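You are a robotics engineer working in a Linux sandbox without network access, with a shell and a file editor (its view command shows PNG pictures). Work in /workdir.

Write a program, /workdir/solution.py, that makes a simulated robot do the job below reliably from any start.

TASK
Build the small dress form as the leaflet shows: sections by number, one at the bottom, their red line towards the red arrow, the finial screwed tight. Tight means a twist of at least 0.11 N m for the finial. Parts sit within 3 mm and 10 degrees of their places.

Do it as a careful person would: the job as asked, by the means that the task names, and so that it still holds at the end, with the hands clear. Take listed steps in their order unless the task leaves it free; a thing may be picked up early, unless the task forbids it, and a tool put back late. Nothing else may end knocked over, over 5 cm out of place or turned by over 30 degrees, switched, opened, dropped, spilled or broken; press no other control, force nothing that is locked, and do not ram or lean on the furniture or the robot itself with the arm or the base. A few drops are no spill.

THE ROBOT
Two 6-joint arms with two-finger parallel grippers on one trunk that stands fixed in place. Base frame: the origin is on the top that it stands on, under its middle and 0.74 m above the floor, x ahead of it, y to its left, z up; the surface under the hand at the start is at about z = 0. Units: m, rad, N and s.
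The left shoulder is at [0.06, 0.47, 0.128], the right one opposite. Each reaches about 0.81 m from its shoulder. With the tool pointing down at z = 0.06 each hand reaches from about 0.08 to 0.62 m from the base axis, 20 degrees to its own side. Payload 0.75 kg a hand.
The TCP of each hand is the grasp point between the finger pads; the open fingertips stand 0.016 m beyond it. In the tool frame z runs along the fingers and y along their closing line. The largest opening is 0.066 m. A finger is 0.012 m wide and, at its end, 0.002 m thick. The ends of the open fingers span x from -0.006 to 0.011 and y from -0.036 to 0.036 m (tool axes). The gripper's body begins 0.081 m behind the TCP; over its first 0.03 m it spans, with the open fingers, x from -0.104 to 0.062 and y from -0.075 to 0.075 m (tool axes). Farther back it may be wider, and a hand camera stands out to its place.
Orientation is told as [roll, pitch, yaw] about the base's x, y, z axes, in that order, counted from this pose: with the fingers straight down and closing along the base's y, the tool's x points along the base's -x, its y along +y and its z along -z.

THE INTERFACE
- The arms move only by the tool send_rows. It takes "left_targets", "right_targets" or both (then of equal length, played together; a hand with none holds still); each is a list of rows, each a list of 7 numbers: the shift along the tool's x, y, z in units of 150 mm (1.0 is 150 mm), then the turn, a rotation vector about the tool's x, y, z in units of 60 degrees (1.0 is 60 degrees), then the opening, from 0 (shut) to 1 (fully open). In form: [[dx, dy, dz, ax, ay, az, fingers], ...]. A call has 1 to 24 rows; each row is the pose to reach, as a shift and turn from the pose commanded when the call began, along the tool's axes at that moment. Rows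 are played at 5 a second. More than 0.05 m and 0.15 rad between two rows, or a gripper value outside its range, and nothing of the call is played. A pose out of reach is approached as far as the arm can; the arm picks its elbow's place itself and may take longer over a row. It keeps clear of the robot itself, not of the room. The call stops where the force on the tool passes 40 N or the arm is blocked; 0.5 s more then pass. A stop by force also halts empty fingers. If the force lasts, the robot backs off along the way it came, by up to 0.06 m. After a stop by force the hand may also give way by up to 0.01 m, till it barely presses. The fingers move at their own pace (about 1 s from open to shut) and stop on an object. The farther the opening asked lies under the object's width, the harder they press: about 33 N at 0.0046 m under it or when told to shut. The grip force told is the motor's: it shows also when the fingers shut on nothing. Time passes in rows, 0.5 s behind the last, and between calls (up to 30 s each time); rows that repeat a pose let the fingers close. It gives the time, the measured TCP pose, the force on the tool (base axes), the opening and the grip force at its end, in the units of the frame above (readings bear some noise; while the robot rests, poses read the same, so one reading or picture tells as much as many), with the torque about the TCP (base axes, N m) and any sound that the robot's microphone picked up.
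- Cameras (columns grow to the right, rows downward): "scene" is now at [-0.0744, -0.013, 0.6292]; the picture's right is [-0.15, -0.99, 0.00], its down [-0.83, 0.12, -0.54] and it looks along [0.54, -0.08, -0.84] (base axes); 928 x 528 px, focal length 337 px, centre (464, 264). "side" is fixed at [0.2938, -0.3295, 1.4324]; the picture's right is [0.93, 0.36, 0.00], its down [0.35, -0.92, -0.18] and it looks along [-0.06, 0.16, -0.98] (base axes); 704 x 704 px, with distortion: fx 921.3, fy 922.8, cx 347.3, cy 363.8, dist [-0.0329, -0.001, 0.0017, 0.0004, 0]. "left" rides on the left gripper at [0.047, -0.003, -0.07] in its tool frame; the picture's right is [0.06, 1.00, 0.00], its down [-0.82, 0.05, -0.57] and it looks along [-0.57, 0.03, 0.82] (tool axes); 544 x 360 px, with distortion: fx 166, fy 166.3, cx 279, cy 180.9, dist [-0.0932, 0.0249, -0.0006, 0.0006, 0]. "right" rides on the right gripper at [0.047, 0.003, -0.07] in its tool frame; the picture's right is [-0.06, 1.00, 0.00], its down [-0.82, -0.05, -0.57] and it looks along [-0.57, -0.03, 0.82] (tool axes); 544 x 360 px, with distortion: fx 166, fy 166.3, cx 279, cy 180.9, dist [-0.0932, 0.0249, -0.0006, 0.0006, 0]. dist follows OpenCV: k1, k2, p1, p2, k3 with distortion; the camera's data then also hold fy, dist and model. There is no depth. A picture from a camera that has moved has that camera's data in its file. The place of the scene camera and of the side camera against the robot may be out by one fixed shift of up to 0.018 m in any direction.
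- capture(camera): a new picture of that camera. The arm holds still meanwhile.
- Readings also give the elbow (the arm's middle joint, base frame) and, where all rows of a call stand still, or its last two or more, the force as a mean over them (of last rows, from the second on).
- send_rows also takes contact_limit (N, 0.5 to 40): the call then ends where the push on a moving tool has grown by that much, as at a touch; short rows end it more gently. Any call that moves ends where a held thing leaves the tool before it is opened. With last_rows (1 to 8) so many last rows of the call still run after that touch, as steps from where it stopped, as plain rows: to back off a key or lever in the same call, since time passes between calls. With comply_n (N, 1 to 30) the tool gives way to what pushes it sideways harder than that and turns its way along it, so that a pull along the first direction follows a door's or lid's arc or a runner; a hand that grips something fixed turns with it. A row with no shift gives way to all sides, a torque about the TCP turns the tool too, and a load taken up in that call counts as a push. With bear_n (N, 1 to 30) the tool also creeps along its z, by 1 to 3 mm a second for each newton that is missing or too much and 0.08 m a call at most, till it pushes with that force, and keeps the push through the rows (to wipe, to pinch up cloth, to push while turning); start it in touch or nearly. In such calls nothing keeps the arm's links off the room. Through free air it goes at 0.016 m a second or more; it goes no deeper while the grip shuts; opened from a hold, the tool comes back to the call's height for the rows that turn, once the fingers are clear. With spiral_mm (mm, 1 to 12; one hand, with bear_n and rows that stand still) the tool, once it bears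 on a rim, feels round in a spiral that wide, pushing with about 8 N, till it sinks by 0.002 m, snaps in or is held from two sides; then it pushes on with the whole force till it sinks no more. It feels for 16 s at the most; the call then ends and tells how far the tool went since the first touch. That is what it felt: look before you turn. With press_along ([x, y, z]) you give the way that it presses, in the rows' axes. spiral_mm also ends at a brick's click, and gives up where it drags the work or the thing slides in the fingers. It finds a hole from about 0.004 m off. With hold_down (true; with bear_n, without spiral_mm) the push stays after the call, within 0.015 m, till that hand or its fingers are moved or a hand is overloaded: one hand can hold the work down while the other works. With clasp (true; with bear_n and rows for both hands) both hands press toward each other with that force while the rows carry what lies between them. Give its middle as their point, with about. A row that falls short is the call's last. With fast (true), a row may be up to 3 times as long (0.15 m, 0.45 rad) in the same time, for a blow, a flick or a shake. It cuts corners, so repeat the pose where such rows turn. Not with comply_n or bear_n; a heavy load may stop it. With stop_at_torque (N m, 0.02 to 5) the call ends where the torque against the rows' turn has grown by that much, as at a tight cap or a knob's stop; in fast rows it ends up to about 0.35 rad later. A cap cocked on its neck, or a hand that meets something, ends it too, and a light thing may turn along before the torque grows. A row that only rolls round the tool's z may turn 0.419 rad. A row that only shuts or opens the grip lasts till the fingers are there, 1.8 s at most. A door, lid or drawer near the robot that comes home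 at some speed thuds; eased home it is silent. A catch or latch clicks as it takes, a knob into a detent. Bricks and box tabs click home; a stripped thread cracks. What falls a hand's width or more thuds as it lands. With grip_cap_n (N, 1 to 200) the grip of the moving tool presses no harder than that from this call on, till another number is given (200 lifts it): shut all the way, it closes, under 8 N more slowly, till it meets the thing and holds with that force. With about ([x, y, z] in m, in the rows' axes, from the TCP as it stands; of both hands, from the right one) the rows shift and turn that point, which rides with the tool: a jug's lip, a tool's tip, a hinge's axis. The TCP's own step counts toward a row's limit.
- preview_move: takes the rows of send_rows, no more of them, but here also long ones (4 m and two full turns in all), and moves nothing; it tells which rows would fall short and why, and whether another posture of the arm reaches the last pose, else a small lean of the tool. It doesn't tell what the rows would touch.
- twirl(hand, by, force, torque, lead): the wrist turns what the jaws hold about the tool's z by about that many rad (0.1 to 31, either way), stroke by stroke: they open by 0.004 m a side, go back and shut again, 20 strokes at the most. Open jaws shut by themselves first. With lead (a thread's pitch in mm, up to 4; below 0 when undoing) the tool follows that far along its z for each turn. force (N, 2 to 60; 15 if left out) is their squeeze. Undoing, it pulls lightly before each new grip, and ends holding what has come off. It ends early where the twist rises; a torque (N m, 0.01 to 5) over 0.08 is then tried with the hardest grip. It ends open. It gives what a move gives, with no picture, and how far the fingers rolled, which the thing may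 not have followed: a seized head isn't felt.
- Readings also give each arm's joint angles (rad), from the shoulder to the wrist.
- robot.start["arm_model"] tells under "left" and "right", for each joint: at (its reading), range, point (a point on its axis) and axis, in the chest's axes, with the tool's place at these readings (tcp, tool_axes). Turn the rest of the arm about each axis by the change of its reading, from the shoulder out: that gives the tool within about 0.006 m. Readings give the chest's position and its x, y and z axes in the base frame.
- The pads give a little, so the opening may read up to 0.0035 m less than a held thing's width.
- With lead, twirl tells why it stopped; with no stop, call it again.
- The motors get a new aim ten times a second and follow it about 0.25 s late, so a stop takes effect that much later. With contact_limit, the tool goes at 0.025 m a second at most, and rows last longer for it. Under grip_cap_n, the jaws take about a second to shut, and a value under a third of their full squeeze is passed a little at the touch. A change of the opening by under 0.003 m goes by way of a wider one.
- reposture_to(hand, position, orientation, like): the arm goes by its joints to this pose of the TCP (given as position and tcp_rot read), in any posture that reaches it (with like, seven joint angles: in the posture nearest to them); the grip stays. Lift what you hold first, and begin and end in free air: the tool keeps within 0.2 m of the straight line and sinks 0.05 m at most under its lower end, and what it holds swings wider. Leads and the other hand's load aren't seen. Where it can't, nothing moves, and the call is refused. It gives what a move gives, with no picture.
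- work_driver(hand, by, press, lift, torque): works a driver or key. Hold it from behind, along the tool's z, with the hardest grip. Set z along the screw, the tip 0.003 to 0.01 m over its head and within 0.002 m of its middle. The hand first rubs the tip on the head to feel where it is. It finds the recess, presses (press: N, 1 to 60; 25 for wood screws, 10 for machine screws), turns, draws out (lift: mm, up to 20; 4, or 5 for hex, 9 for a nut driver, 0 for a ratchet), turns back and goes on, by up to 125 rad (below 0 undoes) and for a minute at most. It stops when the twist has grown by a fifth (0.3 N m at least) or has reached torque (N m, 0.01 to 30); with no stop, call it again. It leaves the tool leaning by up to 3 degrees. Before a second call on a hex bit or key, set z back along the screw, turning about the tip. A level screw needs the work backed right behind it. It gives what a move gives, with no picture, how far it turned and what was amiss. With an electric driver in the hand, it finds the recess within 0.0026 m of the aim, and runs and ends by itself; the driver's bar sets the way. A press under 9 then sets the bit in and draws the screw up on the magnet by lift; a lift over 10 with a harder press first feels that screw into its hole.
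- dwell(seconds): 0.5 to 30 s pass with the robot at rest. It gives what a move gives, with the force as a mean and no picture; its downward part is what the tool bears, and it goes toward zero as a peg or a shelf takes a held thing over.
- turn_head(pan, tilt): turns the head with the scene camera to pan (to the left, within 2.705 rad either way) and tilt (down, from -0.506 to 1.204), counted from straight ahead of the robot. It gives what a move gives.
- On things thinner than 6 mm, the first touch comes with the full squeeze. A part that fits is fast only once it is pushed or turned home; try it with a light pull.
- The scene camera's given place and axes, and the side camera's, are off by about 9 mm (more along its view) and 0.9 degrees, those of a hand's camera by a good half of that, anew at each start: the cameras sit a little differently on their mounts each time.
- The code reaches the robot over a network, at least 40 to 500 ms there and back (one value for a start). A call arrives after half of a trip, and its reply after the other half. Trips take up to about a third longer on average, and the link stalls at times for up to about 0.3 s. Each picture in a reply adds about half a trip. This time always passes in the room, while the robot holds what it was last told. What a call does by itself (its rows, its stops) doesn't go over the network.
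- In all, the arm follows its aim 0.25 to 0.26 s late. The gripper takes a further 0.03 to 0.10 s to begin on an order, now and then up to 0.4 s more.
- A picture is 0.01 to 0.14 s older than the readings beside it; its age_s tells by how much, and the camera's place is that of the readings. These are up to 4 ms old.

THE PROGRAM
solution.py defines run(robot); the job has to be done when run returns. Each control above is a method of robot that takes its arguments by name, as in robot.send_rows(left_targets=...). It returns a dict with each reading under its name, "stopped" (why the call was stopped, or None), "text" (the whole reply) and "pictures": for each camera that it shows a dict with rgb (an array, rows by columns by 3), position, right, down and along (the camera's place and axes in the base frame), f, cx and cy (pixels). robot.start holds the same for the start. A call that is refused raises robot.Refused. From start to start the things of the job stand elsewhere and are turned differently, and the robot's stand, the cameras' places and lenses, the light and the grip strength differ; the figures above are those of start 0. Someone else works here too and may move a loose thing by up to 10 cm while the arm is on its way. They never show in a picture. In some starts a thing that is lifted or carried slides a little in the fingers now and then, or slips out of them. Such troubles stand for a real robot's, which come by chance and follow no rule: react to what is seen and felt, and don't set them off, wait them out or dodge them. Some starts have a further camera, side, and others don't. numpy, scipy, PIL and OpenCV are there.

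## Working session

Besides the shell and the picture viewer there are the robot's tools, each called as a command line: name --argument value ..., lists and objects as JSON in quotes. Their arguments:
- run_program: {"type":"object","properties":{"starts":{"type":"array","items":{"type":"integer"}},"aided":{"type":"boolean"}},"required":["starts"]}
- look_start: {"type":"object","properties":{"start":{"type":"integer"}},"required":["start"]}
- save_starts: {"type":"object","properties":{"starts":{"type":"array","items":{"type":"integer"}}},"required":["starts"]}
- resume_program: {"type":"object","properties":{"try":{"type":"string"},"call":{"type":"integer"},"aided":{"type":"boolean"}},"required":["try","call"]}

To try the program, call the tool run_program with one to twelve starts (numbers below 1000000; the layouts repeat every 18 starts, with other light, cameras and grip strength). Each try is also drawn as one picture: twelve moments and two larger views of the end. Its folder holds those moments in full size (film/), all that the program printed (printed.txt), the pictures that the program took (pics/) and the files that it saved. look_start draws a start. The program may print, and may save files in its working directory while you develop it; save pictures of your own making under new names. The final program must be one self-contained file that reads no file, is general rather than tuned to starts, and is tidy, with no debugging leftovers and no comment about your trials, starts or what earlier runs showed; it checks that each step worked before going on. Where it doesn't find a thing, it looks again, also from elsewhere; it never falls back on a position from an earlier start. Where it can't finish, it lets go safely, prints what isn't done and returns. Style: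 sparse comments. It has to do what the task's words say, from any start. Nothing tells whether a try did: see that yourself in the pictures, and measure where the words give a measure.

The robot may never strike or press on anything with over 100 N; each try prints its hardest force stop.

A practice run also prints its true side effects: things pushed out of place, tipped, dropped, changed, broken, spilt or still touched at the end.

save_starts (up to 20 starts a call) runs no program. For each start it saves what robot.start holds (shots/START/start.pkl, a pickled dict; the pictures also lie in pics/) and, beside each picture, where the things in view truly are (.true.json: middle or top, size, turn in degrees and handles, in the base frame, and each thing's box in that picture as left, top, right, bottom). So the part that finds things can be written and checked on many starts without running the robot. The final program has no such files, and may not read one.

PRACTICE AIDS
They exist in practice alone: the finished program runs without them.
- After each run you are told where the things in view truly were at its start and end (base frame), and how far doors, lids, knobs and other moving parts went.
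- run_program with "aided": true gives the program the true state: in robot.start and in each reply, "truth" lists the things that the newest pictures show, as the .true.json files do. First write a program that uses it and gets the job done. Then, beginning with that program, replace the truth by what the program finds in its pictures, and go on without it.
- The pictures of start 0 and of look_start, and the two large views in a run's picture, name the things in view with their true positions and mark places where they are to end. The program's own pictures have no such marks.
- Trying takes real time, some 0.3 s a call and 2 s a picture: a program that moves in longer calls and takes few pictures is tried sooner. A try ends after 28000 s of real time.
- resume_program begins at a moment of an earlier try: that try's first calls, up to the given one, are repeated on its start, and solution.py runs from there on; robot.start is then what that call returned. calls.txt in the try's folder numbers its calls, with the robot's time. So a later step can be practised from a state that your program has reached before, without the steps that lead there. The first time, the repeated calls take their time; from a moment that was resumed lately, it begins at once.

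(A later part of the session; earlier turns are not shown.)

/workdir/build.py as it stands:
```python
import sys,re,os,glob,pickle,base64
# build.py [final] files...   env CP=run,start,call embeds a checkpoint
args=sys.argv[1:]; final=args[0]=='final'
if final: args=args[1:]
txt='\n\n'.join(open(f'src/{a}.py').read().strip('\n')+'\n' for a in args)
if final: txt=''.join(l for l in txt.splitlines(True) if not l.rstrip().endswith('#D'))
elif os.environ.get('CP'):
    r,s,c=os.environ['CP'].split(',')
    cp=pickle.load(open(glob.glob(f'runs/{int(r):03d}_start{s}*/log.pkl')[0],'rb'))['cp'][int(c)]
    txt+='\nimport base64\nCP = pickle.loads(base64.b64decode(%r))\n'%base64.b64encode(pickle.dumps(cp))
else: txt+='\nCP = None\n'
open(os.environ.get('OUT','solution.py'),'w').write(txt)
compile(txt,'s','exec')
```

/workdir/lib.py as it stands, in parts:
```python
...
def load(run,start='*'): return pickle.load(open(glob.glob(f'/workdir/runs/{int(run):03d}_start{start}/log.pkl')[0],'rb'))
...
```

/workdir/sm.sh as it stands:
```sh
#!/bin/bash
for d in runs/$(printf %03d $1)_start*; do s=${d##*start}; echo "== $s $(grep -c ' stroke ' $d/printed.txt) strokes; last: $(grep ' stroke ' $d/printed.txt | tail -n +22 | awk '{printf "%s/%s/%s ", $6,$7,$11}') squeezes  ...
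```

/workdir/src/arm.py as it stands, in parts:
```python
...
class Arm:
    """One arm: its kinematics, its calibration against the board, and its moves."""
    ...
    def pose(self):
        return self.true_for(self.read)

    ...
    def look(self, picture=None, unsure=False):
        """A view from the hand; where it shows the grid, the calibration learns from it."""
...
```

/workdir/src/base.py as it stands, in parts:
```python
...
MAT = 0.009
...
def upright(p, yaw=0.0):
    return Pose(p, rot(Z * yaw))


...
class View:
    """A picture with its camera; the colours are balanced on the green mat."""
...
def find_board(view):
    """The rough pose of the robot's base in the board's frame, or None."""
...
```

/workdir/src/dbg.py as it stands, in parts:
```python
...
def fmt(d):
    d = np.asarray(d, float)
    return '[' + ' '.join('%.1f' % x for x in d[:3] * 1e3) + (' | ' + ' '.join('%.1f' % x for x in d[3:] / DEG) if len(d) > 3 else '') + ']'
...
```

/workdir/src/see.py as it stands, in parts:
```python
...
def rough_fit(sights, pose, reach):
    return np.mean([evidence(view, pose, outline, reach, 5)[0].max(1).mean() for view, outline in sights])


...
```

```bash
cd /workdir && for d in runs/022_start* runs/030_start*; do echo -n "${d##*runs/}: "; grep " stroke " $d/printed.txt | tail -n +22 | awk '{printf "%s/%s/%s  ", $7,$11,$16}'; echo; done; grep -h "gripper_force\|torque" runs/030_start41/printed.txt | tail -3 | cut -c1-400; python3 - <<'E'
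import pickle
for n in (0,112,135,41):
    s=pickle.load(open(f'shots/{n}/start.pkl','rb')); print(n,[k for k in s.keys()])
E
```

```text
022_start10: -49/0.01/2  -49/0.21/-31  -48/0.24/-42  
022_start15: -49/0.01/118  -49/0.19/84  -27/-0.29/83  
022_start19: -50/0.00/146  -49/0.23/111  -49/0.14/106  
022_start25: -51/-0.06/-15  -49/0.22/-49  -17/-0.33/-49  
022_start26: -50/0.03/64  -49/0.21/28  -48/0.19/14  
022_start30: -50/-0.03/158  -50/0.11/128  -49/0.17/114  
022_start31: -49/-0.02/-123  -49/0.19/-158  -49/0.16/-163  
022_start32: -50/0.05/-138  -50/0.14/-172  -49/0.18/171  
022_start34: -50/-0.02/44  -49/0.21/9  -18/-0.30/12  
022_start35: -50/0.02/101  -50/0.21/66  -49/0.20/61  
022_start5: -50/-0.05/165  -50/0.17/130  -49/0.22/129  
022_start6: -49/-0.05/-165  -49/0.17/160  -34/-0.31/157  
030_start104: -50/0.04/-132  -50/0.08/-168  -49/0.21/169  -49/0.14/169  
030_start105: -50/0.03/113  -48/0.25/82  -27/-0.28/84  
030_start108: -50/-0.04/49  -49/0.19/16  -49/0.18/9  
030_start112: -50/-0.02/140  -49/0.19/109  -49/0.02/104  -50/0.08/104  -50/0.13/104  
030_start114: 
030_start123: -50/0.00/121  -49/0.23/86  -49/0.23/80  
030_start125: -50/0.06/-60  -49/0.09/-93  -26/-0.23/-92  
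030_start135: -50/0.01/-166  -49/0.08/159  -49/0.10/147  -49/0.08/146  -49/0.19/146  -50/0.11/146  -50/0.12/146  
030_start139: -50/-0.04/69  -49/0.25/36  -49/0.13/32  
030_start152: -50/0.06/53  -49/0.19/18  -49/0.20/7  
030_start156: -50/-0.04/158  -49/0.21/127  -49/0.15/120  
030_start41: -50/-0.04/7  -50/0.18/-29  -35/-0.34/-34  
 463   986s v80    >> send_rows {'stop_at_torque': 0.12} stopped in row 4 (right hand): the torque grew by the amount asked; the commanded pose is now the measured one
0 ['stopped', 'text', 'clock', 'left_position', 'left_tcp_rot', 'left_force', 'left_torque', 'left_finger_gap', 'left_gripper_force', 'left_joint angles', 'left_elbow', 'right_position', 'right_tcp_rot', 'right_force', 'right_torque', 'right_finger_gap', 'right_gripper_force', 'right_joint angles', 'right_elbow', 'chest position', 'chest axes', 'head pan, tilt', 'pictures', 'arm_model']
112 ['stopped', 'text', 'clock', 'left_position', 'left_tcp_rot', 'left_force', 'left_torque', 'left_finger_gap', 'left_gripper_force', 'left_joint angles', 'left_elbow', 'right_position', 'right_tcp_rot', 'right_force', 'right_torque', 'right_finger_gap', 'right_gripper_force', 'right_joint angles', 'right_elbow', 'chest position', 'chest axes', 'head pan, tilt', 'pictures', 'arm_model']
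135 ['stopped', 'text', 'clock', 'left_position', 'left_tcp_rot', 'left_force', 'left_torque', 'left_finger_gap', 'left_gripper_force', 'left_joint angles', 'left_elbow', 'right_position', 'right_tcp_rot', 'right_force', 'right_torque', 'right_finger_gap', 'right_gripper_force', 'right_joint angles', 'right_elbow', 'chest position', 'chest axes', 'head pan, tilt', 'pictures', 'arm_model']
41 ['stopped', 'text', 'clock', 'left_position', 'left_tcp_rot', 'left_force', 'left_torque', 'left_finger_gap', 'left_gripper_force', 'left_joint angles', 'left_elbow', 'right_position', 'right_tcp_rot', 'right_force', 'right_torque', 'right_finger_gap', 'right_gripper_force', 'right_joint angles', 'right_elbow', 'chest position', 'chest axes', 'head pan, tilt', 'pictures', 'arm_model']
```

```bash
cd /workdir && cat > t15.py <<'E'
import pickle,glob,re,numpy as np
for d in sorted(glob.glob('runs/022_start*')+glob.glob('runs/030_start*')):
    L=pickle.load(open(d+'/log.pkl','rb'))
    cp=[c for c in L['cp'].values() if c['label']=='tighten']
    if not cp: continue
    g=lambda T,n:[t for k,t in T.items() if n in k][0]
    f0=g(cp[0]['truth'],'finial'); p0=g(cp[0]['truth'],'pole')
    ys=[f0['yaw']-p0['yaw']]; tq=[]
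    for l in open(d+'/printed.txt'):
        if ' stroke ' in l:
            y=[float(x) for x in re.findall(r'yaw (-?\d+)',l)]; ys.append(y[0]-y[1]); tq.append(l.split()[10])
    dd=(np.diff(ys)+180)%360-180
    print(d,'z0',f0['centre'][2],'first',dd[:2],'total',-dd.sum()-2160,tq[21:])
print(f0)
E
python3 t15.py
```

```text
runs/022_start10 z0 0.278 first [-97. -99.] total 0.0 ['0.01', '0.21', '0.24']
runs/022_start15 z0 0.278 first [-96. -98.] total 0.0 ['0.01', '0.19', '-0.29']
runs/022_start19 z0 0.278 first [-97. -98.] total 1.0 ['0.00', '0.23', '0.14']
runs/022_start25 z0 0.278 first [ -96. -100.] total 0.0 ['-0.06', '0.22', '-0.33']
runs/022_start26 z0 0.278 first [-96. -99.] total 0.0 ['0.03', '0.21', '0.19']
runs/022_start30 z0 0.278 first [-97. -97.] total 0.0 ['-0.03', '0.11', '0.17']
runs/022_start31 z0 0.278 first [-95. -99.] total 0.0 ['-0.02', '0.19', '0.16']
runs/022_start32 z0 0.278 first [-97. -99.] total 0.0 ['0.05', '0.14', '0.18']
runs/022_start34 z0 0.278 first [ -96. -100.] total 0.0 ['-0.02', '0.21', '-0.30']
runs/022_start35 z0 0.278 first [ -96. -101.] total 0.0 ['0.02', '0.21', '0.20']
runs/022_start5 z0 0.278 first [ -96. -101.] total -1.0 ['-0.05', '0.17', '0.22']
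runs/022_start6 z0 0.278 first [-98. -99.] total 0.0 ['-0.05', '0.17', '-0.31']
runs/030_start104 z0 0.278 first [ -96. -100.] total 0.0 ['0.04', '0.08', '0.21', '0.14']
runs/030_start105 z0 0.278 first [ -97. -100.] total 0.0 ['0.03', '0.25', '-0.28']
runs/030_start108 z0 0.278 first [-97. -99.] total -1.0 ['-0.04', '0.19', '0.18']
runs/030_start112 z0 0.278 first [ -96. -100.] total 0.0 ['-0.02', '0.19', '0.02', '0.08', '0.13']
runs/030_start123 z0 0.278 first [-96. -99.] total 0.0 ['0.00', '0.23', '0.23']
runs/030_start125 z0 0.278 first [ -98. -100.] total 1.0 ['0.06', '0.09', '-0.23']
runs/030_start135 z0 0.278 first [-97. -99.] total 0.0 ['0.01', '0.08', '0.10', '0.08', '0.19', '0.11', '0.12']
runs/030_start139 z0 0.278 first [ -97. -101.] total 0.0 ['-0.04', '0.25', '0.13']
runs/030_start152 z0 0.278 first [-100.  -97.] total 0.0 ['0.06', '0.19', '0.20']
runs/030_start156 z0 0.278 first [ -98. -100.] total 0.0 ['-0.04', '0.21', '0.15']
runs/030_start41 z0 0.278 first [-98. -99.] total 1.0 ['-0.04', '0.18', '-0.34']
{'name': 'finial', 'centre': [0.281, 0.0, 0.278], 'size': [0.027, 0.027, 0.032], 'yaw': -29.0, 'tilt': 0, 'foot_top_z': [0.262, 0.294]}
```

```bash
cd /workdir; for d in runs/0{18,19,20,21,22,23,24,25,30}_start*; do n=$(grep -c "Trying again" $d/printed.txt); [ $n -gt 0 ] && echo "${d##*runs/}: $(grep 'Trying again' $d/printed.txt | head -3 | cut -c15-150 | tr '\n' '|')"; done; grep -l "left the tool\|leaves\|has left" runs/0*/printed.txt
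```

```text
018_start1: the section 1 could not be gripped.|
018_start8: the right arm stopped short (out of reach).|
019_start1: the right arm stopped short (stopped in row 5 (right hand): the held thing left the tool; the commanded pose is now the measured one).|
019_start6: the section 4 has slipped.|
019_start7: the section 5 has slipped.|the section 5 does not come down on the board.|
019_start8: the right arm stopped short (stopped in row 5 (right hand): the held thing left the tool; the commanded pose is now the measured one).|
021_start10: the spacer could not be gripped.|the spacer could not be gripped.|the spacer could not be gripped.|
021_start13: the section 7 has slipped in the fingers.|
021_start15: the section 7 sticks on the pole.|the finial is not in its place.|the finial is not in its place.|
021_start3: a move was refused (row 1 steps farther than a row can; nothing moved).|
021_start6: the section 1 has slipped in the fingers.|a move was refused (row 1 steps farther than a row can; nothing moved).|a move was refused (row 1 steps farther than a row can; nothing moved).|
022_start19: the section 7 has slipped in the fingers.|the section 7 has slipped in the fingers.|
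022_start25: the section 1 has slipped in the fingers.|the section 5 has slipped in the fingers.|
022_start34: the section 1 has slipped in the fingers.|
022_start35: the right arm stopped short (out of reach).|
022_start6: the right arm stopped short (stopped in row 23 (right hand): the held thing left the tool; the commanded pose is now the measured one).|the section 7 has slipped in the fingers.|
024_start41: the right arm stopped short (stopped in row 8 (right hand): the force on the tool passed its limit at 40 N (the readings are from after |the right arm stopped short (stopped in row 7 (right hand): the force on the tool passed its limit at 43 N (the readings are from after |the right arm stopped short (stopped in row 8 (right hand): the force on the tool passed its limit at 40 N (the readings are from after |
024_start43: the section 5 has slipped in the fingers.|
024_start44: the right arm stopped short (stopped in row 5 (right hand): the held thing left the tool; the commanded pose is now the measured one).|
025_start41: the right arm stopped short (stopped in row 7 (right hand): the force on the tool passed its limit at 43 N (the readings are from after |the right arm stopped short (stopped in row 8 (right hand): the force on the tool passed its limit at 40 N (the readings are from after |the fingers do not get round the section 1.|
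030_start114: the spacer does not come down on the board.|the spacer could not be gripped.|the spacer is not to be found.|
runs/019_start1/printed.txt
runs/019_start8/printed.txt
runs/022_start6/printed.txt
runs/023_start19/printed.txt
runs/024_start44/printed.txt
```

```bash
cd /workdir && for f in 019_start1 019_start8 022_start6 023_start19; do echo == $f; grep -v "settle\|look \[" runs/$f/printed.txt | grep -B3 -A6 "left the tool;" | head -14 | cut -c1-190; done
```

```text
== 019_start1
 168   351s v40 plan section 3 [19.2 -203.7 19.9] yaw -121.3 tilt 0.1 right lean 56 spot None
 170   357s v41 inspect section 3 0.66 0.64 <0.5 0.3 -0.1 y0 t0/0> own <0.6 0.8 -0.4 y0 t0/0>
 173   363s v41 gripped 48.1 [-0.2 0.2 -0.5] <0.7 0.3 -0.1 y0 t0/0>
 174   365s v41    >> send_rows {} stopped in row 5 (right hand): the held thing left the tool; the commanded pose is now the measured one
Trying again: the right arm stopped short (stopped in row 5 (right hand): the held thing left the tool; the commanded pose is now the measured one).
 174   365s v41 TROUBLE (true [21.0 -206.0 20.0] yaw -122 tilt 0)
 177   373s v41 CHECKPOINT section 3
 178   373s v42 survey section 3 0.69 <-0.3 -0.1 -0.1 y-1 t0/0>
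 178   373s v42 strays 5 []
 179   373s v42 plan section 3 [20.6 -206.0 19.9] yaw -122.9 tilt 0.1 right lean 0 spot [0.0 -150.0 20.0] yaw -90.2 tilt 0.0
 181   378s v43 inspect section 3 0.66 0.64 <-0.0 0.1 -0.4 y-1 t0/0> own <0.0 0.3 -0.9 y-1 t0/0>
== 019_start8
 251   556s v58 plan section 7 [-134.1 -113.6 19.9] yaw -176.8 tilt 0.2 right lean 42 spot None
 253   562s v59 inspect section 7 0.56 0.50 <0.8 0.7 -0.1 y-1 t0/0> own <0.7 0.5 -0.0 y-2 t1/0>
 256   568s v59 gripped 47.6 [-0.4 -0.4 -1.2] <0.8 0.1 -0.1 y-1 t0/0>
 257   571s v59    >> send_rows {} stopped in row 5 (right hand): the held thing left the tool; the commanded pose is now the measured one
Trying again: the right arm stopped short (stopped in row 5 (right hand): the held thing left the tool; the commanded pose is now the measured one).
 257   571s v59 TROUBLE (true [-136.0 -112.0 20.0] yaw -176 tilt 0)
 260   579s v59 CHECKPOINT section 7
 261   579s v60 survey section 7 0.64 <1.1 0.4 -0.1 y-1 t0/0>
 261   579s v60 strays 0 []
 262   579s v60 plan section 7 [-134.9 -112.1 19.9] yaw -177.3 tilt 0.2 right lean 42 spot None
 264   585s v61 inspect section 7 0.56 0.50 <1.0 0.2 -0.1 y-1 t0/0> own <0.9 0.1 -0.0 y-1 t1/0>
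== 022_start6
 307   639s v63 plan section 7 [-67.6 -198.9 20.0] yaw 82.6 tilt 0.3 right lean 0 pick [-60.0 -150.0 20.0] yaw -90.0 tilt 0.0
 309   644s v64 inspect section 7 0.59 0.57 <-0.1 0.1 0.0 y-0 t0/0> own <-0.1 0.1 0.2 y-0 t0/0>
 312   650s v64 gripped 45.7 [0.4 -0.6 0.7] <-0.7 0.2 0.0 y-0 t0/0>
 314   656s v64    >> send_rows {} stopped in row 23 (right hand): the held thing left the tool; the commanded pose is now the measured one
Trying again: the right arm stopped short (stopped in row 23 (right hand): the held thing left the tool; the commanded pose is now the measured one).
 314   656s v64 TROUBLE (true [-70.0 -178.0 20.0] yaw -32 tilt 0)
 321   671s v66 PLACED section 6 0.44 [0.4 -0.2 -1.0 | 0.0 0.0 0.2] true <-0.7 -0.2 -0.0 y-1 t0/0> pole (true [-50.0 0.0 143.0] yaw -91 tilt 0)
 321   671s v66 survey section 7 0.62 <0.5 -0.5 -0.0 y-0 t0/0>
 321   671s v66 CHECKPOINT section 7
 322   671s v66 plan section 7 [-69.2 -178.1 20.0] yaw -32.2 tilt 0.0 right lean 42 pick None
 324   677s v67 inspect section 7 0.56 0.52 <0.5 -0.2 0.2 y-1 t0/0> own <-0.1 0.3 -0.3 y-1 t0/0>
== 023_start19
  39   101s v18 plan section 7 [-60.8 -195.4 20.0] yaw 132.3 tilt 0.1 right lean 42 pick None
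  41   107s v19 inspect section 7 0.61 0.58 <0.2 -0.1 0.2 y1 t1/0> own <-0.1 -0.4 0.2 y-1 t1/0>
  44   112s v19 gripped 46.8 [-0.3 -0.8 -0.3] <-0.2 -0.5 0.2 y-0 t1/0>
  45   115s v19    >> send_rows {} stopped in row 5 (right hand): the held thing left the tool; the commanded pose is now the measured one
  45   115s v19 RESULT 7 13 200 the right arm stopped short (stopped in row 5 (right hand): the held thing left the tool; the commanded pose is now the measured one)
  49   123s v20 survey section 7 0.65 <1.1 0.2 -0.0 y-2 t0/0>
  50   123s v20 plan section 7 [-60.3 -194.1 20.0] yaw 131.1 tilt 0.1 right lean 42 pick None
  52   129s v21 inspect section 7 0.59 0.57 <0.5 0.1 -0.0 y-0 t0/0> own <0.3 -0.2 -0.2 y-1 t0/0>
  55   135s v21 gripped 48.6 [-0.7 -0.0 0.0] <0.6 0.1 -0.0 y-0 t0/0>
  60   152s v21 RESULT 7 10.5 200 48.6 48.6<0.5 0.3 -0.0 y-0 t1/1> 48.6<0.2 0.0 0.3 y-1 t0/0> 48.6<0.0 -0.2 0.8 y-0 t1/1>
  63   153s v23 in hand 0.46 [0.1 0.4 0.5 | 0.4 0.3 -1.2] err <0.6 0.4 0.0 y-1 t1/0> gap 48.6
```

```bash
cd /workdir && cat > t16.py <<'E'
from lib import *
# first looks on all saved starts: does the foot/holder seen by each hand agree with the scene camera?
class R:
    def __init__(s,n): s.start=pickle.load(open(f'shots/{n}/start.pkl','rb'))
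import io,contextlib
for n in sorted(map(int,[d for d in os.listdir('shots') if d.isdigit()])):
    r=R(n); v=View(r.start['pictures']['scene']); base=find_board(v)
    if not base: print(n,'no base'); continue
    out=[]
    for name in ('left','right'):
        a=Arm(r,name,base); p=a.pose@a.eye
        with contextlib.redirect_stdout(io.StringIO()): w=a.look(r.start['pictures'][name])
        q=rough_fit([(w,holder_edges)],upright([0.07,0.16,MAT]),0.002), rough_fit([(w,foot_edges)],upright([-0.05,0,0.043],-np.pi/2),0.002)
        out.append('%s %s %.2f %.2f%s'%(w.fitted,fmt(w.pose.p-p.p),*q,' !!!' if max(q)<0.3 else ''))
    if '!' in str(out) or 'False' in str(out) or n==114: print(n,out)
E
OMP_NUM_THREADS=1 python3 t16.py; python3 build.py base dbg arm kit see plan bench job x0
```

```text
6 ['True [3.5 14.4 -1.2] 0.41 0.15', 'True [2.1 21.3 -6.6] 0.29 0.10 !!!']
7 ['True [20.5 29.9 -1.3] 0.45 0.43', 'True [2.1 20.4 0.1] 0.00 0.00 !!!']
8 ['True [10.1 -1.7 -0.2] 0.54 0.65', 'True [36.8 7.1 -3.7] 0.00 0.00 !!!']
24 ['True [13.8 6.9 -1.8] 0.51 0.46', 'True [13.1 12.7 -5.5] 0.00 0.00 !!!']
25 ['True [11.1 -7.1 -8.4] 0.48 0.62', 'True [-16.7 -16.9 6.4] 0.00 0.00 !!!']
32 ['True [10.3 -0.6 8.6] 0.51 0.64', 'True [3.0 -4.1 5.7] 0.00 0.00 !!!']
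114 ['True [14.5 11.0 -3.3] 0.48 0.64', 'True [5.2 11.9 -1.1] 0.33 0.12']
115 ['True [2.9 9.8 -14.8] 0.42 0.08', 'True [-19.2 7.5 -4.0] 0.00 0.00 !!!']
116 ['True [15.2 6.7 -3.5] 0.47 0.12', 'True [27.2 2.7 -5.1] 0.00 0.00 !!!']
133 ['True [6.1 9.8 1.8] 0.45 0.09', 'True [-13.2 7.1 -12.3] 0.00 0.00 !!!']
150 ['True [-20.0 -12.0 -3.4] 0.46 0.00', 'True [-16.9 -3.1 3.7] 0.00 0.00 !!!']
151 ['True [-13.3 -8.5 0.6] 0.46 0.55', 'True [-9.2 -14.6 -8.2] 0.00 0.00 !!!']
```

run_program --starts '[114,100,101,102,103,106,107,109,110,111,116,115]' --aided true

```text
start 114: the program ran to its end; ended at 1156 s after 508 calls; force stops 0; side effects: none; picture: runs/031_start114/film.png
truly, at the start (base frame, m): wooden spacer middle [0.448, -0.203, 0.015], turned 87.0 degrees; thigh section middle [0.322, -0.172, 0.02], turned 65.0 degrees; hip section middle [0.237, 0.193, 0.02], turned 101.0 degrees; belly section middle [0.38, -0.045, 0.02], turned -156.0 degrees; waist section middle [0.338, 0.426, 0.02], turned -5.0 degrees; rib section middle [0.237, -0.312, 0.02], turned 51.0 degrees; bust section middle [0.131, 0.33, 0.018], turned 41.0 degrees; shoulder section middle [0.214, -0.149, 0.02], turned 83.0 degrees; neck piece middle [0.416, 0.382, 0.018], turned 102.0 degrees; square pole middle [0.352, 0.21, 0.133], turned -90.0 degrees; finial middle [0.336, -0.411, 0.013], turned 176.0 degrees; dress form kit board middle [0.282, 0.05, 0.022], turned -90.0 degrees; form foot middle [0.232, 0.05, 0.026], turned -90.0 degrees; dress form leaflet middle [0.54, 0.12, 0.133], turned -91.0 degrees
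truly, at the end (base frame, m): wooden spacer middle [0.232, 0.05, 0.063], turned 89.0 degrees; thigh section middle [0.233, 0.05, 0.094], turned -94.0 degrees; hip section middle [0.234, 0.05, 0.116], turned -94.0 degrees; belly section middle [0.232, 0.05, 0.138], turned -94.0 degrees; waist section middle [0.23, 0.05, 0.16], turned -95.0 degrees; rib section middle [0.227, 0.05, 0.181], turned -94.0 degrees; bust section middle [0.227, 0.05, 0.203], turned -95.0 degrees; shoulder section middle [0.231, 0.05, 0.225], turned -94.0 degrees; neck piece middle [0.232, 0.05, 0.245], turned -47.0 degrees; square pole middle [0.232, 0.05, 0.143], turned -93.0 degrees; finial middle [0.231, 0.05, 0.272], turned 163.0 degrees
                                                                                                                                                                                                                                                                                                                                                                                                                                                                                                                                                                                                                                                                                                                                                                                                                                                                                                                                                                                                                                                                                                                                                                                                                                                                                                                                                                                                                                                                                                                                                                                                                                                                                                                                    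                                                                                                                                                                                                                                                                                                                                                                                                                                                                                                                                                                                                                                                                                                                                                                                                                                                              .

start 100: the program ran to its end; ended at 1153 s after 501 calls; force stops 0; side effects: none; picture: runs/031_start100/film.png
truly, at the start (base frame, m): wooden spacer middle [0.389, -0.416, 0.015], turned 4.0 degrees; thigh section middle [0.487, -0.288, 0.017], turned -136.0 degrees; hip section middle [0.234, 0.183, 0.02], turned -166.0 degrees; belly section middle [0.393, -0.163, 0.02], turned 18.0 degrees; waist section middle [0.434, 0.324, 0.02], turned 46.0 degrees; rib section middle [0.267, -0.259, 0.02], turned -7.0 degrees; bust section middle [0.261, 0.346, 0.02], turned -10.0 degrees; shoulder section middle [0.262, -0.105, 0.02], turned -80.0 degrees; neck piece middle [0.223, 0.416, 0.018], turned 166.0 degrees; square pole middle [0.402, 0.21, 0.133], turned -90.0 degrees; finial middle [0.341, -0.326, 0.025], turned -7.0 degrees; form foot middle [0.282, 0.05, 0.026], turned -90.0 degrees; dress form kit board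 middle [0.332, 0.05, 0.022], turned -90.0 degrees; dress form leaflet middle [0.605, 0.077, 0.133], turned -89.0 degrees
truly, at the end (base frame, m): wooden spacer middle [0.282, 0.049, 0.063], turned 136.0 degrees; thigh section middle [0.284, 0.05, 0.094], turned -94.0 degrees; hip section middle [0.284, 0.05, 0.116], turned -94.0 degrees; belly section middle [0.282, 0.05, 0.138], turned -94.0 degrees; waist section middle [0.28, 0.05, 0.16], turned -94.0 degrees; rib section middle [0.277, 0.05, 0.181], turned -93.0 degrees; bust section middle [0.277, 0.05, 0.203], turned -95.0 degrees; shoulder section middle [0.281, 0.05, 0.225], turned -92.0 degrees; neck piece middle [0.282, 0.05, 0.245], turned -164.0 degrees; square pole middle [0.282, 0.05, 0.143], turned -93.0 degrees; finial middle [0.282, 0.05, 0.272], turned 138.0 degrees
                                                                                                                                                                                                                                                                                                                                                                                                                                                                                                                                                                                                                                                                                                                                                                                                                                                                                                                                                                                                                                                                                                                                                                                                                                                                                                                                                                                                                                                                                                                                                                                                       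                                                                                                                                                                                                                                                                                                                                                                                                                                                                                                                                                                                                                                                                                                                                                                                                                                                                                                                                                                                           .

start 101: the program ran to its end; ended at 1195 s after 505 calls; force stops 0; side effects: none; picture: runs/031_start101/film.png
truly, at the start (base frame, m): wooden spacer middle [0.548, -0.35, 0.02], turned 58.0 degrees; thigh section middle [0.406, -0.226, 0.02], turned -76.0 degrees; hip section middle [0.161, 0.134, 0.016], turned 127.0 degrees; belly section middle [0.421, -0.083, 0.02], turned 170.0 degrees; waist section middle [0.345, 0.371, 0.02], turned -96.0 degrees; rib section middle [0.196, -0.271, 0.02], turned 4.0 degrees; bust section middle [0.233, 0.349, 0.02], turned 167.0 degrees; shoulder section middle [0.198, -0.123, 0.02], turned 155.0 degrees; neck piece middle [0.464, 0.325, 0.018], turned 115.0 degrees; square pole middle [0.402, 0.16, 0.133], turned -90.0 degrees; finial middle [0.344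, -0.37, 0.025], turned -18.0 degrees; form foot middle [0.282, 0.0, 0.026], turned -90.0 degrees; dress form kit board middle [0.332, 0.0, 0.022], turned -90.0 degrees; dress form leaflet middle [0.618, 0.029, 0.133], turned -86.0 degrees
truly, at the end (base frame, m): wooden spacer middle [0.282, 0.0, 0.063], turned 25.0 degrees; thigh section middle [0.284, 0.0, 0.094], turned -92.0 degrees; hip section middle [0.283, 0.0, 0.116], turned -93.0 degrees; belly section middle [0.282, 0.0, 0.138], turned -93.0 degrees; waist section middle [0.28, 0.0, 0.16], turned -93.0 degrees; rib section middle [0.276, 0.0, 0.181], turned -93.0 degrees; bust section middle [0.277, 0.0, 0.203], turned -93.0 degrees; shoulder section middle [0.28, 0.0, 0.225], turned -93.0 degrees; neck piece middle [0.281, 0.0, 0.245], turned 96.0 degrees; square pole middle [0.281, 0.0, 0.143], turned -93.0 degrees; finial middle [0.281, 0.0, 0.272], turned 145.0 degrees
                                                                                                                                                                                                                                                                                                                                                                                                                                                                                                                                                                                                                                                                                                                                                                                                                                                                                                                                                                                                                                                                                                                                                                                                                                                                                                                                                                                                                                                                                                 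                                                                                                                                                                                                                                                                                                                                                                                                                                                                                                                                                                                                                                                                                                                                                                                                                                                                                                                                                                                                                                                                                                 .

start 102: the program ran to its end; ended at 1052 s after 485 calls; force stops 0; side effects: none; picture: runs/031_start102/film.png
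truly, at the start (base frame, m): wooden spacer middle [0.326, -0.491, 0.02], turned -1.0 degrees; thigh section middle [0.379, -0.266, 0.02], turned -50.0 degrees; hip section middle [0.327, 0.149, 0.02], turned 117.0 degrees; belly section middle [0.365, -0.142, 0.02], turned -89.0 degrees; waist section middle [0.378, 0.35, 0.02], turned 159.0 degrees; rib section middle [0.198, -0.332, 0.02], turned 16.0 degrees; bust section middle [0.21, 0.334, 0.02], turned 112.0 degrees; shoulder section middle [0.249, -0.207, 0.02], turned 95.0 degrees; neck piece middle [0.23, 0.158, 0.018], turned -137.0 degrees; square pole middle [0.402, 0.16, 0.133], turned -90.0 degrees; finial middle [0.491, -0.363, 0.014], turned 92.0 degrees; form foot middle [0.282, 0.0, 0.026], turned -90.0 degrees; dress form kit board middle [0.332, 0.0, 0.022], turned -90.0 degrees; dress form leaflet middle [0.604, -0.063, 0.133], turned -85.0 degrees
truly, at the end (base frame, m): wooden spacer middle [0.282, 0.001, 0.063], turned -7.0 degrees; thigh section middle [0.284, 0.0, 0.094], turned -94.0 degrees; hip section middle [0.283, 0.0, 0.116], turned -94.0 degrees; belly section middle [0.282, 0.0, 0.138], turned -94.0 degrees; waist section middle [0.28, 0.0, 0.16], turned -94.0 degrees; rib section middle [0.277, 0.001, 0.181], turned -94.0 degrees; bust section middle [0.277, 0.001, 0.203], turned -95.0 degrees; shoulder section middle [0.281, 0.001, 0.225], turned -94.0 degrees; neck piece middle [0.281, 0.0, 0.245], turned 128.0 degrees; square pole middle [0.282, 0.0, 0.143], turned -93.0 degrees; finial middle [0.281, 0.0, 0.272], turned 115.0 degrees
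                                                                                                                                                                                                                                                                                                                                                                                                                                                                                                                                                                                                                                                                                                                                                                                                                                                                                                                                                                                                                                                                                                                                                                                                                                                                                                                                                                                                                                                                                                                                                                                                                                                                                                                                                                                                                                                                                                                                                                                                                                                                                                                                                                                                                                                                                                                                                                                                                                                                                                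                                                                                                  .

start 103: the program ran to its end; ended at 1014 s after 462 calls; force stops 0; side effects: none; picture: runs/031_start103/film.png
truly, at the start (base frame, m): wooden spacer middle [0.469, -0.13, 0.029], turned 74.0 degrees; thigh section middle [0.338, -0.255, 0.02], turned 73.0 degrees; hip section middle [0.248, 0.194, 0.02], turned -147.0 degrees; belly section middle [0.362, -0.15, 0.02], turned 74.0 degrees; waist section middle [0.46, 0.349, 0.02], turned -26.0 degrees; rib section middle [0.198, -0.36, 0.02], turned 127.0 degrees; bust section middle [0.307, 0.304, 0.02], turned -150.0 degrees; shoulder section middle [0.217, -0.18, 0.02], turned 51.0 degrees; neck piece middle [0.208, 0.365, 0.018], turned 171.0 degrees; square pole middle [0.402, 0.16, 0.133], turned -90.0 degrees; finial middle [0.466, -0.396, 0.025], turned -142.0 degrees; form foot middle [0.282, 0.0, 0.026], turned -90.0 degrees; dress form kit board middle [0.332, 0.0, 0.022], turned -90.0 degrees; dress form leaflet middle [0.615, 0.031, 0.133], turned -88.0 degrees
truly, at the end (base frame, m): wooden spacer middle [0.283, -0.001, 0.063], turned -138.0 degrees; thigh section middle [0.284, 0.0, 0.094], turned -93.0 degrees; hip section middle [0.284, 0.0, 0.116], turned -95.0 degrees; belly section middle [0.282, 0.0, 0.138], turned -94.0 degrees; waist section middle [0.28, 0.0, 0.16], turned -94.0 degrees; rib section middle [0.277, 0.0, 0.181], turned -94.0 degrees; bust section middle [0.278, 0.0, 0.203], turned -96.0 degrees; shoulder section middle [0.282, 0.0, 0.225], turned -93.0 degrees; neck piece middle [0.282, 0.0, 0.245], turned 16.0 degrees; square pole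 middle [0.282, 0.0, 0.143], turned -93.0 degrees; finial middle [0.282, 0.0, 0.272], turned -160.0 degrees
                                                                                                                                                                                                                                                                                                                                                                                                                                                                                                                                                                                                                                                                                                                                                                                                                                                                                                                                                                                                                                                                                                                                                                                                                                                                                                                                                                                                                                                                                                                                                                                                                                                                                                                                                                                                                                                                                                                                                                                                                                                                                                                                                                                                                                                                                                                                                                                    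                                                                                                                                                                                                              .

start 106: the program ran to its end; ended at 994 s after 428 calls; force stops 0; side effects: none; picture: runs/031_start106/film.png
truly, at the start (base frame, m): wooden spacer middle [0.269, -0.39, 0.029], turned 38.0 degrees; thigh section middle [0.421, -0.294, 0.02], turned -103.0 degrees; hip section middle [0.239, 0.194, 0.02], turned 60.0 degrees; belly section middle [0.359, -0.122, 0.02], turned -98.0 degrees; waist section middle [0.406, 0.277, 0.02], turned -91.0 degrees; rib section middle [0.179, -0.354, 0.02], turned 24.0 degrees; bust section middle [0.185, 0.309, 0.02], turned 172.0 degrees; shoulder section middle [0.239, -0.16, 0.02], turned -53.0 degrees; neck piece middle [0.431, 0.346, 0.014], turned 154.0 degrees; square pole middle [0.352, 0.16, 0.133], turned -90.0 degrees; finial middle [0.315, -0.527, 0.016], turned 13.0 degrees; dress form kit board middle [0.282, 0.0, 0.022], turned -90.0 degrees; form foot middle [0.232, 0.0, 0.026], turned -90.0 degrees; dress form leaflet middle [0.55, -0.001, 0.133], turned -91.0 degrees
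truly, at the end (base frame, m): wooden spacer middle [0.232, 0.0, 0.063], turned 20.0 degrees; thigh section middle [0.234, 0.0, 0.094], turned -93.0 degrees; hip section middle [0.234, 0.0, 0.116], turned -94.0 degrees; belly section middle [0.232, 0.0, 0.138], turned -93.0 degrees; waist section middle [0.23, 0.0, 0.16], turned -93.0 degrees; rib section middle [0.227, 0.0, 0.181], turned -93.0 degrees; bust section middle [0.227, 0.0, 0.203], turned -94.0 degrees; shoulder section middle [0.231, 0.0, 0.225], turned -93.0 degrees; neck piece middle [0.232, 0.0, 0.245], turned 101.0 degrees; square pole middle [0.232, 0.0, 0.143], turned -92.0 degrees; finial middle [0.232, 0.0, 0.272], turned 24.0 degrees
                                                                                                                                                                                                                                                                                                                                                                                                                                                                                                                                                                                                                                                                                                                                                                                                                                                                                                                                                                                                                                                                                                                                                                                                                                                                                                                                                                                                                                                                                                                                                                                                                                                                                                                                                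                                                                                                                                                                                                                                                                                                                                                                                                                                                                                                                                                                                                                                                                                                                                                                                                                                                  .

start 107: the program ran to its end; ended at 1296 s after 472 calls; force stops 0; side effects: none; picture: runs/031_start107/film.png
truly, at the start (base frame, m): wooden spacer middle [0.17, -0.377, 0.029], turned -90.0 degrees; thigh section middle [0.299, -0.224, 0.02], turned -17.0 degrees; hip section middle [0.24, 0.14, 0.02], turned 148.0 degrees; belly section middle [0.368, -0.089, 0.02], turned 129.0 degrees; waist section middle [0.26, 0.245, 0.02], turned 169.0 degrees; rib section middle [0.155, -0.297, 0.02], turned -51.0 degrees; bust section middle [0.145, 0.273, 0.02], turned -37.0 degrees; shoulder section middle [0.13, -0.147, 0.018], turned -44.0 degrees; neck piece middle [0.115, 0.103, 0.009], turned 179.0 degrees; square pole middle [0.352, 0.16, 0.133], turned -90.0 degrees; finial middle [0.362, -0.347, 0.025], turned 108.0 degrees; dress form kit board middle [0.282, 0.0, 0.022], turned -90.0 degrees; form foot middle [0.232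, 0.0, 0.026], turned -90.0 degrees; dress form leaflet middle [0.567, -0.006, 0.133], turned -86.0 degrees
truly, at the end (base frame, m): wooden spacer middle [0.232, 0.0, 0.063], turned 88.0 degrees; thigh section middle [0.234, 0.0, 0.094], turned -94.0 degrees; hip section middle [0.234, 0.0, 0.116], turned -94.0 degrees; belly section middle [0.232, 0.0, 0.138], turned -94.0 degrees; waist section middle [0.23, 0.0, 0.16], turned -94.0 degrees; rib section middle [0.227, 0.0, 0.181], turned -94.0 degrees; bust section middle [0.227, 0.0, 0.203], turned -95.0 degrees; shoulder section middle [0.231, 0.0, 0.225], turned -94.0 degrees; neck piece middle [0.231, 0.0, 0.245], turned -125.0 degrees; square pole middle [0.232, 0.0, 0.143], turned -93.0 degrees; finial middle [0.232, 0.0, 0.272], turned -90.0 degrees
                                                                                                                                                                                                                                                                                                                                                                                                                                                                                                                                                                                                                                                                                                                                                                                                                                                                                                                                                                                                                                                                                                                                                                                                                                                                                                                                                                                                                                                                                                                                                                                                                                  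                                                                                                                                                                                                                                                                                                                                                                                                                                                                                                                                                                                                                                                                                                                                                                                                                                                                                                                                                                .

start 109: the program ran to its end; ended at 1914 s after 826 calls; force stops 0; side effects: none; picture: runs/031_start109/film.png
truly, at the start (base frame, m): wooden spacer middle [0.449, -0.227, 0.015], turned 92.0 degrees; thigh section middle [0.297, -0.266, 0.02], turned 78.0 degrees; hip section middle [0.242, 0.19, 0.02], turned -36.0 degrees; belly section middle [0.301, -0.154, 0.02], turned -121.0 degrees; waist section middle [0.322, 0.302, 0.02], turned 179.0 degrees; rib section middle [0.138, -0.234, 0.019], turned -145.0 degrees; bust section middle [0.136, 0.314, 0.019], turned 145.0 degrees; shoulder section middle [0.163, -0.117, 0.02], turned 139.0 degrees; neck piece middle [0.264, 0.357, 0.018], turned -175.0 degrees; square pole middle [0.352, 0.21, 0.133], turned -90.0 degrees; finial middle [0.373, -0.379, 0.025],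 turned -52.0 degrees; dress form kit board middle [0.282, 0.05, 0.022], turned -90.0 degrees; form foot middle [0.232, 0.05, 0.026], turned -90.0 degrees; dress form leaflet middle [0.565, 0.159, 0.133], turned -92.0 degrees
truly, at the end (base frame, m): wooden spacer middle [0.232, 0.05, 0.063], turned 137.0 degrees; thigh section middle [0.233, 0.05, 0.094], turned -95.0 degrees; hip section middle [0.234, 0.05, 0.116], turned -95.0 degrees; belly section middle [0.232, 0.05, 0.138], turned -95.0 degrees; waist section middle [0.23, 0.05, 0.16], turned -95.0 degrees; rib section middle [0.226, 0.05, 0.181], turned -95.0 degrees; bust section middle [0.227, 0.051, 0.203], turned -97.0 degrees; shoulder section middle [0.231, 0.05, 0.225], turned -94.0 degrees; neck piece middle [0.231, 0.05, 0.245], turned 56.0 degrees; square pole middle [0.231, 0.05, 0.143], turned -94.0 degrees; finial middle [0.231, 0.05, 0.272], turned 111.0 degrees; dress form leaflet middle [0.565, 0.159, 0.133], turned -92.0 degrees
                                                                                                                                                                                                                                                                                                                                                                                                                                                                                                                                                                                                                                                                                                                                                                                                                                                                                                                                                                                                                                                                                                                                                                                                                                                                                                                                                                                                                          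                                                                                                                                                                                                                                                                                                                                                                                                                                                                                                                                                                                                                                                                                                                                                                                                                                                                                                                                                                                                                                                                                                                                                                        .

start 110: the program ran to its end; ended at 955 s after 450 calls; force stops 0; side effects: none; picture: runs/031_start110/film.png
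truly, at the start (base frame, m): wooden spacer middle [0.455, -0.17, 0.029], turned -73.0 degrees; thigh section middle [0.325, -0.284, 0.02], turned 101.0 degrees; hip section middle [0.292, 0.159, 0.02], turned -56.0 degrees; belly section middle [0.344, -0.133, 0.02], turned -59.0 degrees; waist section middle [0.323, 0.303, 0.02], turned -1.0 degrees; rib section middle [0.225, -0.299, 0.02], turned 14.0 degrees; bust section middle [0.165, 0.272, 0.016], turned -179.0 degrees; shoulder section middle [0.201, -0.133, 0.02], turned 168.0 degrees; neck piece middle [0.258, 0.273, 0.018], turned -90.0 degrees; square pole middle [0.402, 0.16, 0.133], turned -90.0 degrees; finial middle [0.503, -0.323, 0.013], turned 88.0 degrees; form foot middle [0.282, 0.0, 0.026], turned -90.0 degrees; dress form kit board middle [0.332, 0.0, 0.022], turned -90.0 degrees; dress form leaflet middle [0.6, 0.028, 0.133], turned -86.0 degrees
truly, at the end (base frame, m): wooden spacer middle [0.282, -0.001, 0.063], turned 90.0 degrees; thigh section middle [0.284, 0.0, 0.094], turned -94.0 degrees; hip section middle [0.284, 0.0, 0.116], turned -94.0 degrees; belly section middle [0.282, 0.0, 0.138], turned -94.0 degrees; waist section middle [0.28, 0.0, 0.16], turned -94.0 degrees; rib section middle [0.277, 0.0, 0.181], turned -93.0 degrees; bust section middle [0.277, 0.0, 0.203], turned -94.0 degrees; shoulder section middle [0.281, 0.0, 0.225], turned -93.0 degrees; neck piece middle [0.282, 0.0, 0.245], turned -62.0 degrees; square pole middle [0.282, 0.0, 0.143], turned -94.0 degrees; finial middle [0.282, 0.0, 0.272], turned 114.0 degrees
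                                                                                                                                                                                                                                                                                                                                                                                                                                                                                                                                                                                                                                                                                                                                                                                                                                                                                                                                                                                                                                                                                                                                                                                                                                                                                                                                                                                                                                                                                                                                                                                                                                                                                                                                                                                                                                                                                                                                                                                                                                                                                                                                                                                                                                                                                                                                                                                                                                                                                                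                                                                                                  .

start 111: the program ran to its end; ended at 1065 s after 479 calls; force stops 0; side effects: none; picture: runs/031_start111/film.png
truly, at the start (base frame, m): wooden spacer middle [0.345, -0.291, 0.029], turned -141.0 degrees; thigh section middle [0.381, -0.203, 0.02], turned 120.0 degrees; hip section middle [0.307, 0.157, 0.02], turned -131.0 degrees; belly section middle [0.437, -0.092, 0.02], turned 69.0 degrees; waist section middle [0.483, 0.302, 0.018], turned -175.0 degrees; rib section middle [0.238, -0.262, 0.02], turned -164.0 degrees; bust section middle [0.242, 0.327, 0.02], turned 26.0 degrees; shoulder section middle [0.255, -0.163, 0.02], turned -38.0 degrees; neck piece middle [0.167, 0.031, 0.009], turned 3.0 degrees; square pole middle [0.402, 0.16, 0.133], turned -90.0 degrees; finial middle [0.412, -0.455, 0.014], turned 0.0 degrees; form foot middle [0.282, 0.0, 0.026], turned -90.0 degrees; dress form kit board middle [0.332, 0.0, 0.022], turned -90.0 degrees; dress form leaflet middle [0.606, -0.072, 0.133], turned -91.0 degrees
truly, at the end (base frame, m): wooden spacer middle [0.282, 0.0, 0.063], turned 168.0 degrees; thigh section middle [0.284, 0.0, 0.094], turned -94.0 degrees; hip section middle [0.284, 0.0, 0.116], turned -93.0 degrees; belly section middle [0.282, 0.0, 0.138], turned -95.0 degrees; waist section middle [0.28, 0.001, 0.16], turned -95.0 degrees; rib section middle [0.277, 0.001, 0.181], turned -93.0 degrees; bust section middle [0.277, 0.001, 0.203], turned -95.0 degrees; shoulder section middle [0.281, 0.001, 0.225], turned -95.0 degrees; neck piece middle [0.282, 0.001, 0.245], turned -77.0 degrees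; square pole middle [0.282, 0.0, 0.143], turned -93.0 degrees; finial middle [0.282, 0.001, 0.272], turned 122.0 degrees
                                                                                                                                                                                                                                                                                                                                                                                                                                                                                                                                                                                                                                                                                                                                                                                                                                                                                                                                                                                                                                                                                                                                                                                                                                                                                                                                                                                                                                                                                                                                                                                                                                                                                                                                                                                                                                                                                                                                                                                                                                                                                                                                                                                                                                                                                                                                                                      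                                                                                                                                                                                                                            .

start 116: the program ran to its end; ended at 1166 s after 540 calls; force stops 0; side effects: none; picture: runs/031_start116/film.png
truly, at the start (base frame, m): wooden spacer middle [0.201, -0.324, 0.029], turned 134.0 degrees; thigh section middle [0.355, -0.205, 0.02], turned 125.0 degrees; hip section middle [0.214, 0.233, 0.02], turned 115.0 degrees; belly section middle [0.349, -0.107, 0.02], turned 173.0 degrees; waist section middle [0.411, 0.461, 0.02], turned -82.0 degrees; rib section middle [0.257, -0.234, 0.02], turned -105.0 degrees; bust section middle [0.206, 0.386, 0.02], turned -168.0 degrees; shoulder section middle [0.197, -0.064, 0.02], turned -176.0 degrees; neck piece middle [0.352, 0.269, 0.018], turned -51.0 degrees; square pole middle [0.402, 0.21, 0.133], turned -90.0 degrees; finial middle [0.349, -0.311, 0.025], turned 42.0 degrees; dress form kit board middle [0.332, 0.05, 0.022], turned -90.0 degrees; form foot middle [0.282, 0.05, 0.026], turned -90.0 degrees
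truly, at the end (base frame, m): wooden spacer middle [0.282, 0.05, 0.063], turned 96.0 degrees; thigh section middle [0.284, 0.05, 0.094], turned -92.0 degrees; hip section middle [0.283, 0.05, 0.116], turned -92.0 degrees; belly section middle [0.282, 0.05, 0.138], turned -92.0 degrees; waist section middle [0.28, 0.05, 0.16], turned -92.0 degrees; rib section middle [0.276, 0.05, 0.181], turned -94.0 degrees; bust section middle [0.277, 0.05, 0.203], turned -95.0 degrees; shoulder section middle [0.281, 0.05, 0.225], turned -93.0 degrees; neck piece middle [0.282, 0.049, 0.245], turned -175.0 degrees; square pole middle [0.282, 0.05, 0.143], turned -93.0 degrees; finial middle [0.281, 0.05, 0.272], turned 8.0 degrees
                                                                                                                                                                                                                                                                                                                                                                                                                                                                                                                                                                                                                                                                                                                                                                                                                                                                                                                                                                                                                                                                                                                                                                                                                                                                                                                                                                                                                                                                                                                                                                                                                                                                                                                                    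                                                                                                                                                                                                                                                                                                                                                                                                                                                                                                                                                                                                                                                                                                                                                                                                                                                              .

start 115: the program ran to its end; ended at 1147 s after 492 calls; force stops 0; side effects: none; picture: runs/031_start115/film.png
truly, at the start (base frame, m): wooden spacer middle [0.098, -0.121, 0.02], turned 4.0 degrees; thigh section middle [0.379, -0.399, 0.02], turned 4.0 degrees; hip section middle [0.245, 0.119, 0.02], turned -174.0 degrees; belly section middle [0.373, -0.188, 0.02], turned 177.0 degrees; waist section middle [0.359, 0.214, 0.02], turned -124.0 degrees; rib section middle [0.168, -0.371, 0.02], turned 12.0 degrees; bust section middle [0.261, 0.26, 0.02], turned 118.0 degrees; shoulder section middle [0.241, -0.263, 0.02], turned -133.0 degrees; neck piece middle [0.319, 0.371, 0.018], turned -28.0 degrees; square pole middle [0.352, 0.11, 0.133], turned -90.0 degrees; finial middle [0.218, -0.576, 0.016], turned -74.0 degrees; dress form leaflet middle [0.542, -0.055, 0.133], turned -89.0 degrees; dress form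 kit board middle [0.282, -0.05, 0.022], turned -90.0 degrees; form foot middle [0.232, -0.05, 0.026], turned -90.0 degrees
truly, at the end (base frame, m): wooden spacer middle [0.232, -0.05, 0.063], turned -70.0 degrees; thigh section middle [0.234, -0.05, 0.094], turned -93.0 degrees; hip section middle [0.234, -0.05, 0.116], turned -93.0 degrees; belly section middle [0.232, -0.05, 0.138], turned -92.0 degrees; waist section middle [0.23, -0.05, 0.16], turned -92.0 degrees; rib section middle [0.227, -0.05, 0.181], turned -94.0 degrees; bust section middle [0.227, -0.05, 0.203], turned -96.0 degrees; shoulder section middle [0.231, -0.05, 0.225], turned -92.0 degrees; neck piece middle [0.232, -0.05, 0.245], turned -29.0 degrees; square pole middle [0.232, -0.05, 0.143], turned -93.0 degrees; finial middle [0.232, -0.05, 0.272], turned -44.0 degrees
                                                                                                                                                                                                                                                                                                                                                                                                                                                                                                                                                                                                                                                                                                                                                                                                                                                                                                                                                                                                                                                                                                                                                                                                                                                                                                                                                                                                                                                                                                                                                                                            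                                                                                                                                                                                                                                                                                                                                                                                                                                                                                                                                                                                                                                                                                                                                                                                                                                                                                                                                                                                                      .
```

```bash
cd /workdir; cp -r src old/src_031; N=12 ./sm.sh 31; sed -i 's/runs\/022_start\*/runs\/031_start*/; s/+glob.glob(.runs\/030_start\*.)//; /^print(f0)/d' t15.py; python3 t15.py | cut -c1-80
```

```text
== 100 24 strokes; last: 0/-49/0.02 1/-49/0.19 2/-49/0.29  squeezes 2
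      1  302   643s v69 rejected left lean 42
== 101 25 strokes; last: 0/-50/-0.01 1/-49/0.18 1/-50/0.06 2/-50/0.11  squeezes 2
      1 Trying again: the section 3 has slipped in the fingers.
== 102 24 strokes; last: 0/-50/0.01 1/-49/0.20 2/-49/0.22  squeezes 2
== 103 24 strokes; last: 0/-49/0.03 1/-50/0.20 2/-49/0.23  squeezes 2
== 106 24 strokes; last: 0/-50/-0.05 1/-49/0.19 2/-29/-0.26  squeezes 2
== 107 24 strokes; last: 0/-50/-0.02 1/-49/0.22 2/-49/0.22  squeezes 2
      2   54   157s v21 rejected right lean 56
== 109 71 strokes; last: 0/-50/-0.03 0/-49/0.11 0/-49/0.04 0/-49/-0.02 0/-49/0.05 0/-48/-0.01 0/-49/0.03 0/-49/-0.02 0/-49/0.05 0/-49/0.08 0/-49/0.03 0/-49/0.06 0/-49/0.06 0/-49/0.08 0/-49/0.05 0/-49/0.08 0/-49/0.04 0/-48/0.09 0/-49/0.09 0/-49/0.08 1/-50/0.16 1/-49/0.06 1/-49/0.03 1/-49/0.01 1/-49/0.07 1/-49/0.11 1/-50/0.09 1/-49/0.02 1/-49/0.09 1/-49/0.08 0/-50/0.10 0/-50/0.08 0/-49/0.08 0/-49/0.06 0/-49/0.06 0/-49/0.09 0/-49/0.07 0/-49/0.08 1/-49/0.12 1/-49/0.07 0/-50/0.05 0/-49/0.04 1/-49/0.12 1/-49/0.10 1/-50/0.07 1/-49/0.11 1/-49/0.03 1/-49/0.06 1/-48/0.10 1/-50/0.02  squeezes 10
      1 Trying again: the grip on the section 1 failed.
      1  758  1762s v96 FOOT MOVED 0.72 [-0.1 -0.2 0.0 | 0.0 0.0 -1.5] [-50.2 -0.1 43.0] yaw -91.5 tilt 0.0 (true [-50.0 0.0 26.0] yaw -91 tilt 0)
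      1 Stopped because the finial is not tight and upright. Not done: tightening the finial.
== 110 24 strokes; last: 0/-50/0.01 1/-49/0.17 2/-48/0.24  squeezes 2
== 111 24 strokes; last: 0/-49/0.02 1/-49/0.19 2/-35/-0.28  squeezes 2
== 114 24 strokes; last: 0/-50/0.04 1/-49/0.23 2/-48/0.22  squeezes 2
      1  262   549s v60 dragged (true [-127.0 267.0 20.0] yaw 38 tilt 0) [-10.8  11.7  16.8]
== 115 24 strokes; last: 0/-50/-0.02 1/-49/0.14 2/-28/-0.33  squeezes 2
      1 Trying again: the section 5 has slipped in the fingers.
== 116 24 strokes; last: 0/-50/0.06 1/-49/0.14 2/-38/-0.30  squeezes 2
runs/031_start100 z0 0.278 first [-97. -99.] total 0.0 ['0.02', '0.19', '0.29']
runs/031_start101 z0 0.278 first [-99. -99.] total -2.0 ['-0.01', '0.18', '0.06'
runs/031_start102 z0 0.278 first [-98. -99.] total 1.0 ['0.01', '0.20', '0.22']
runs/031_start103 z0 0.278 first [-96. -99.] total 1.0 ['0.03', '0.20', '0.23']
runs/031_start106 z0 0.278 first [ -96. -100.] total -1.0 ['-0.05', '0.19', '-0.
runs/031_start107 z0 0.278 first [ -98. -100.] total 1.0 ['-0.02', '0.22', '0.22
runs/031_start109 z0 0.278 first [ -97. -101.] total 0.0 ['-0.03', '0.11', '0.04
runs/031_start110 z0 0.278 first [-99. -98.] total 1.0 ['0.01', '0.17', '0.24']
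runs/031_start111 z0 0.278 first [ -97. -100.] total 0.0 ['0.02', '0.19', '-0.28
runs/031_start114 z0 0.278 first [-97. -99.] total 0.0 ['0.04', '0.23', '0.22']
runs/031_start115 z0 0.278 first [-97. -99.] total 0.0 ['-0.02', '0.14', '-0.33'
runs/031_start116 z0 0.278 first [-99. -99.] total 0.0 ['0.06', '0.14', '-0.30']
```

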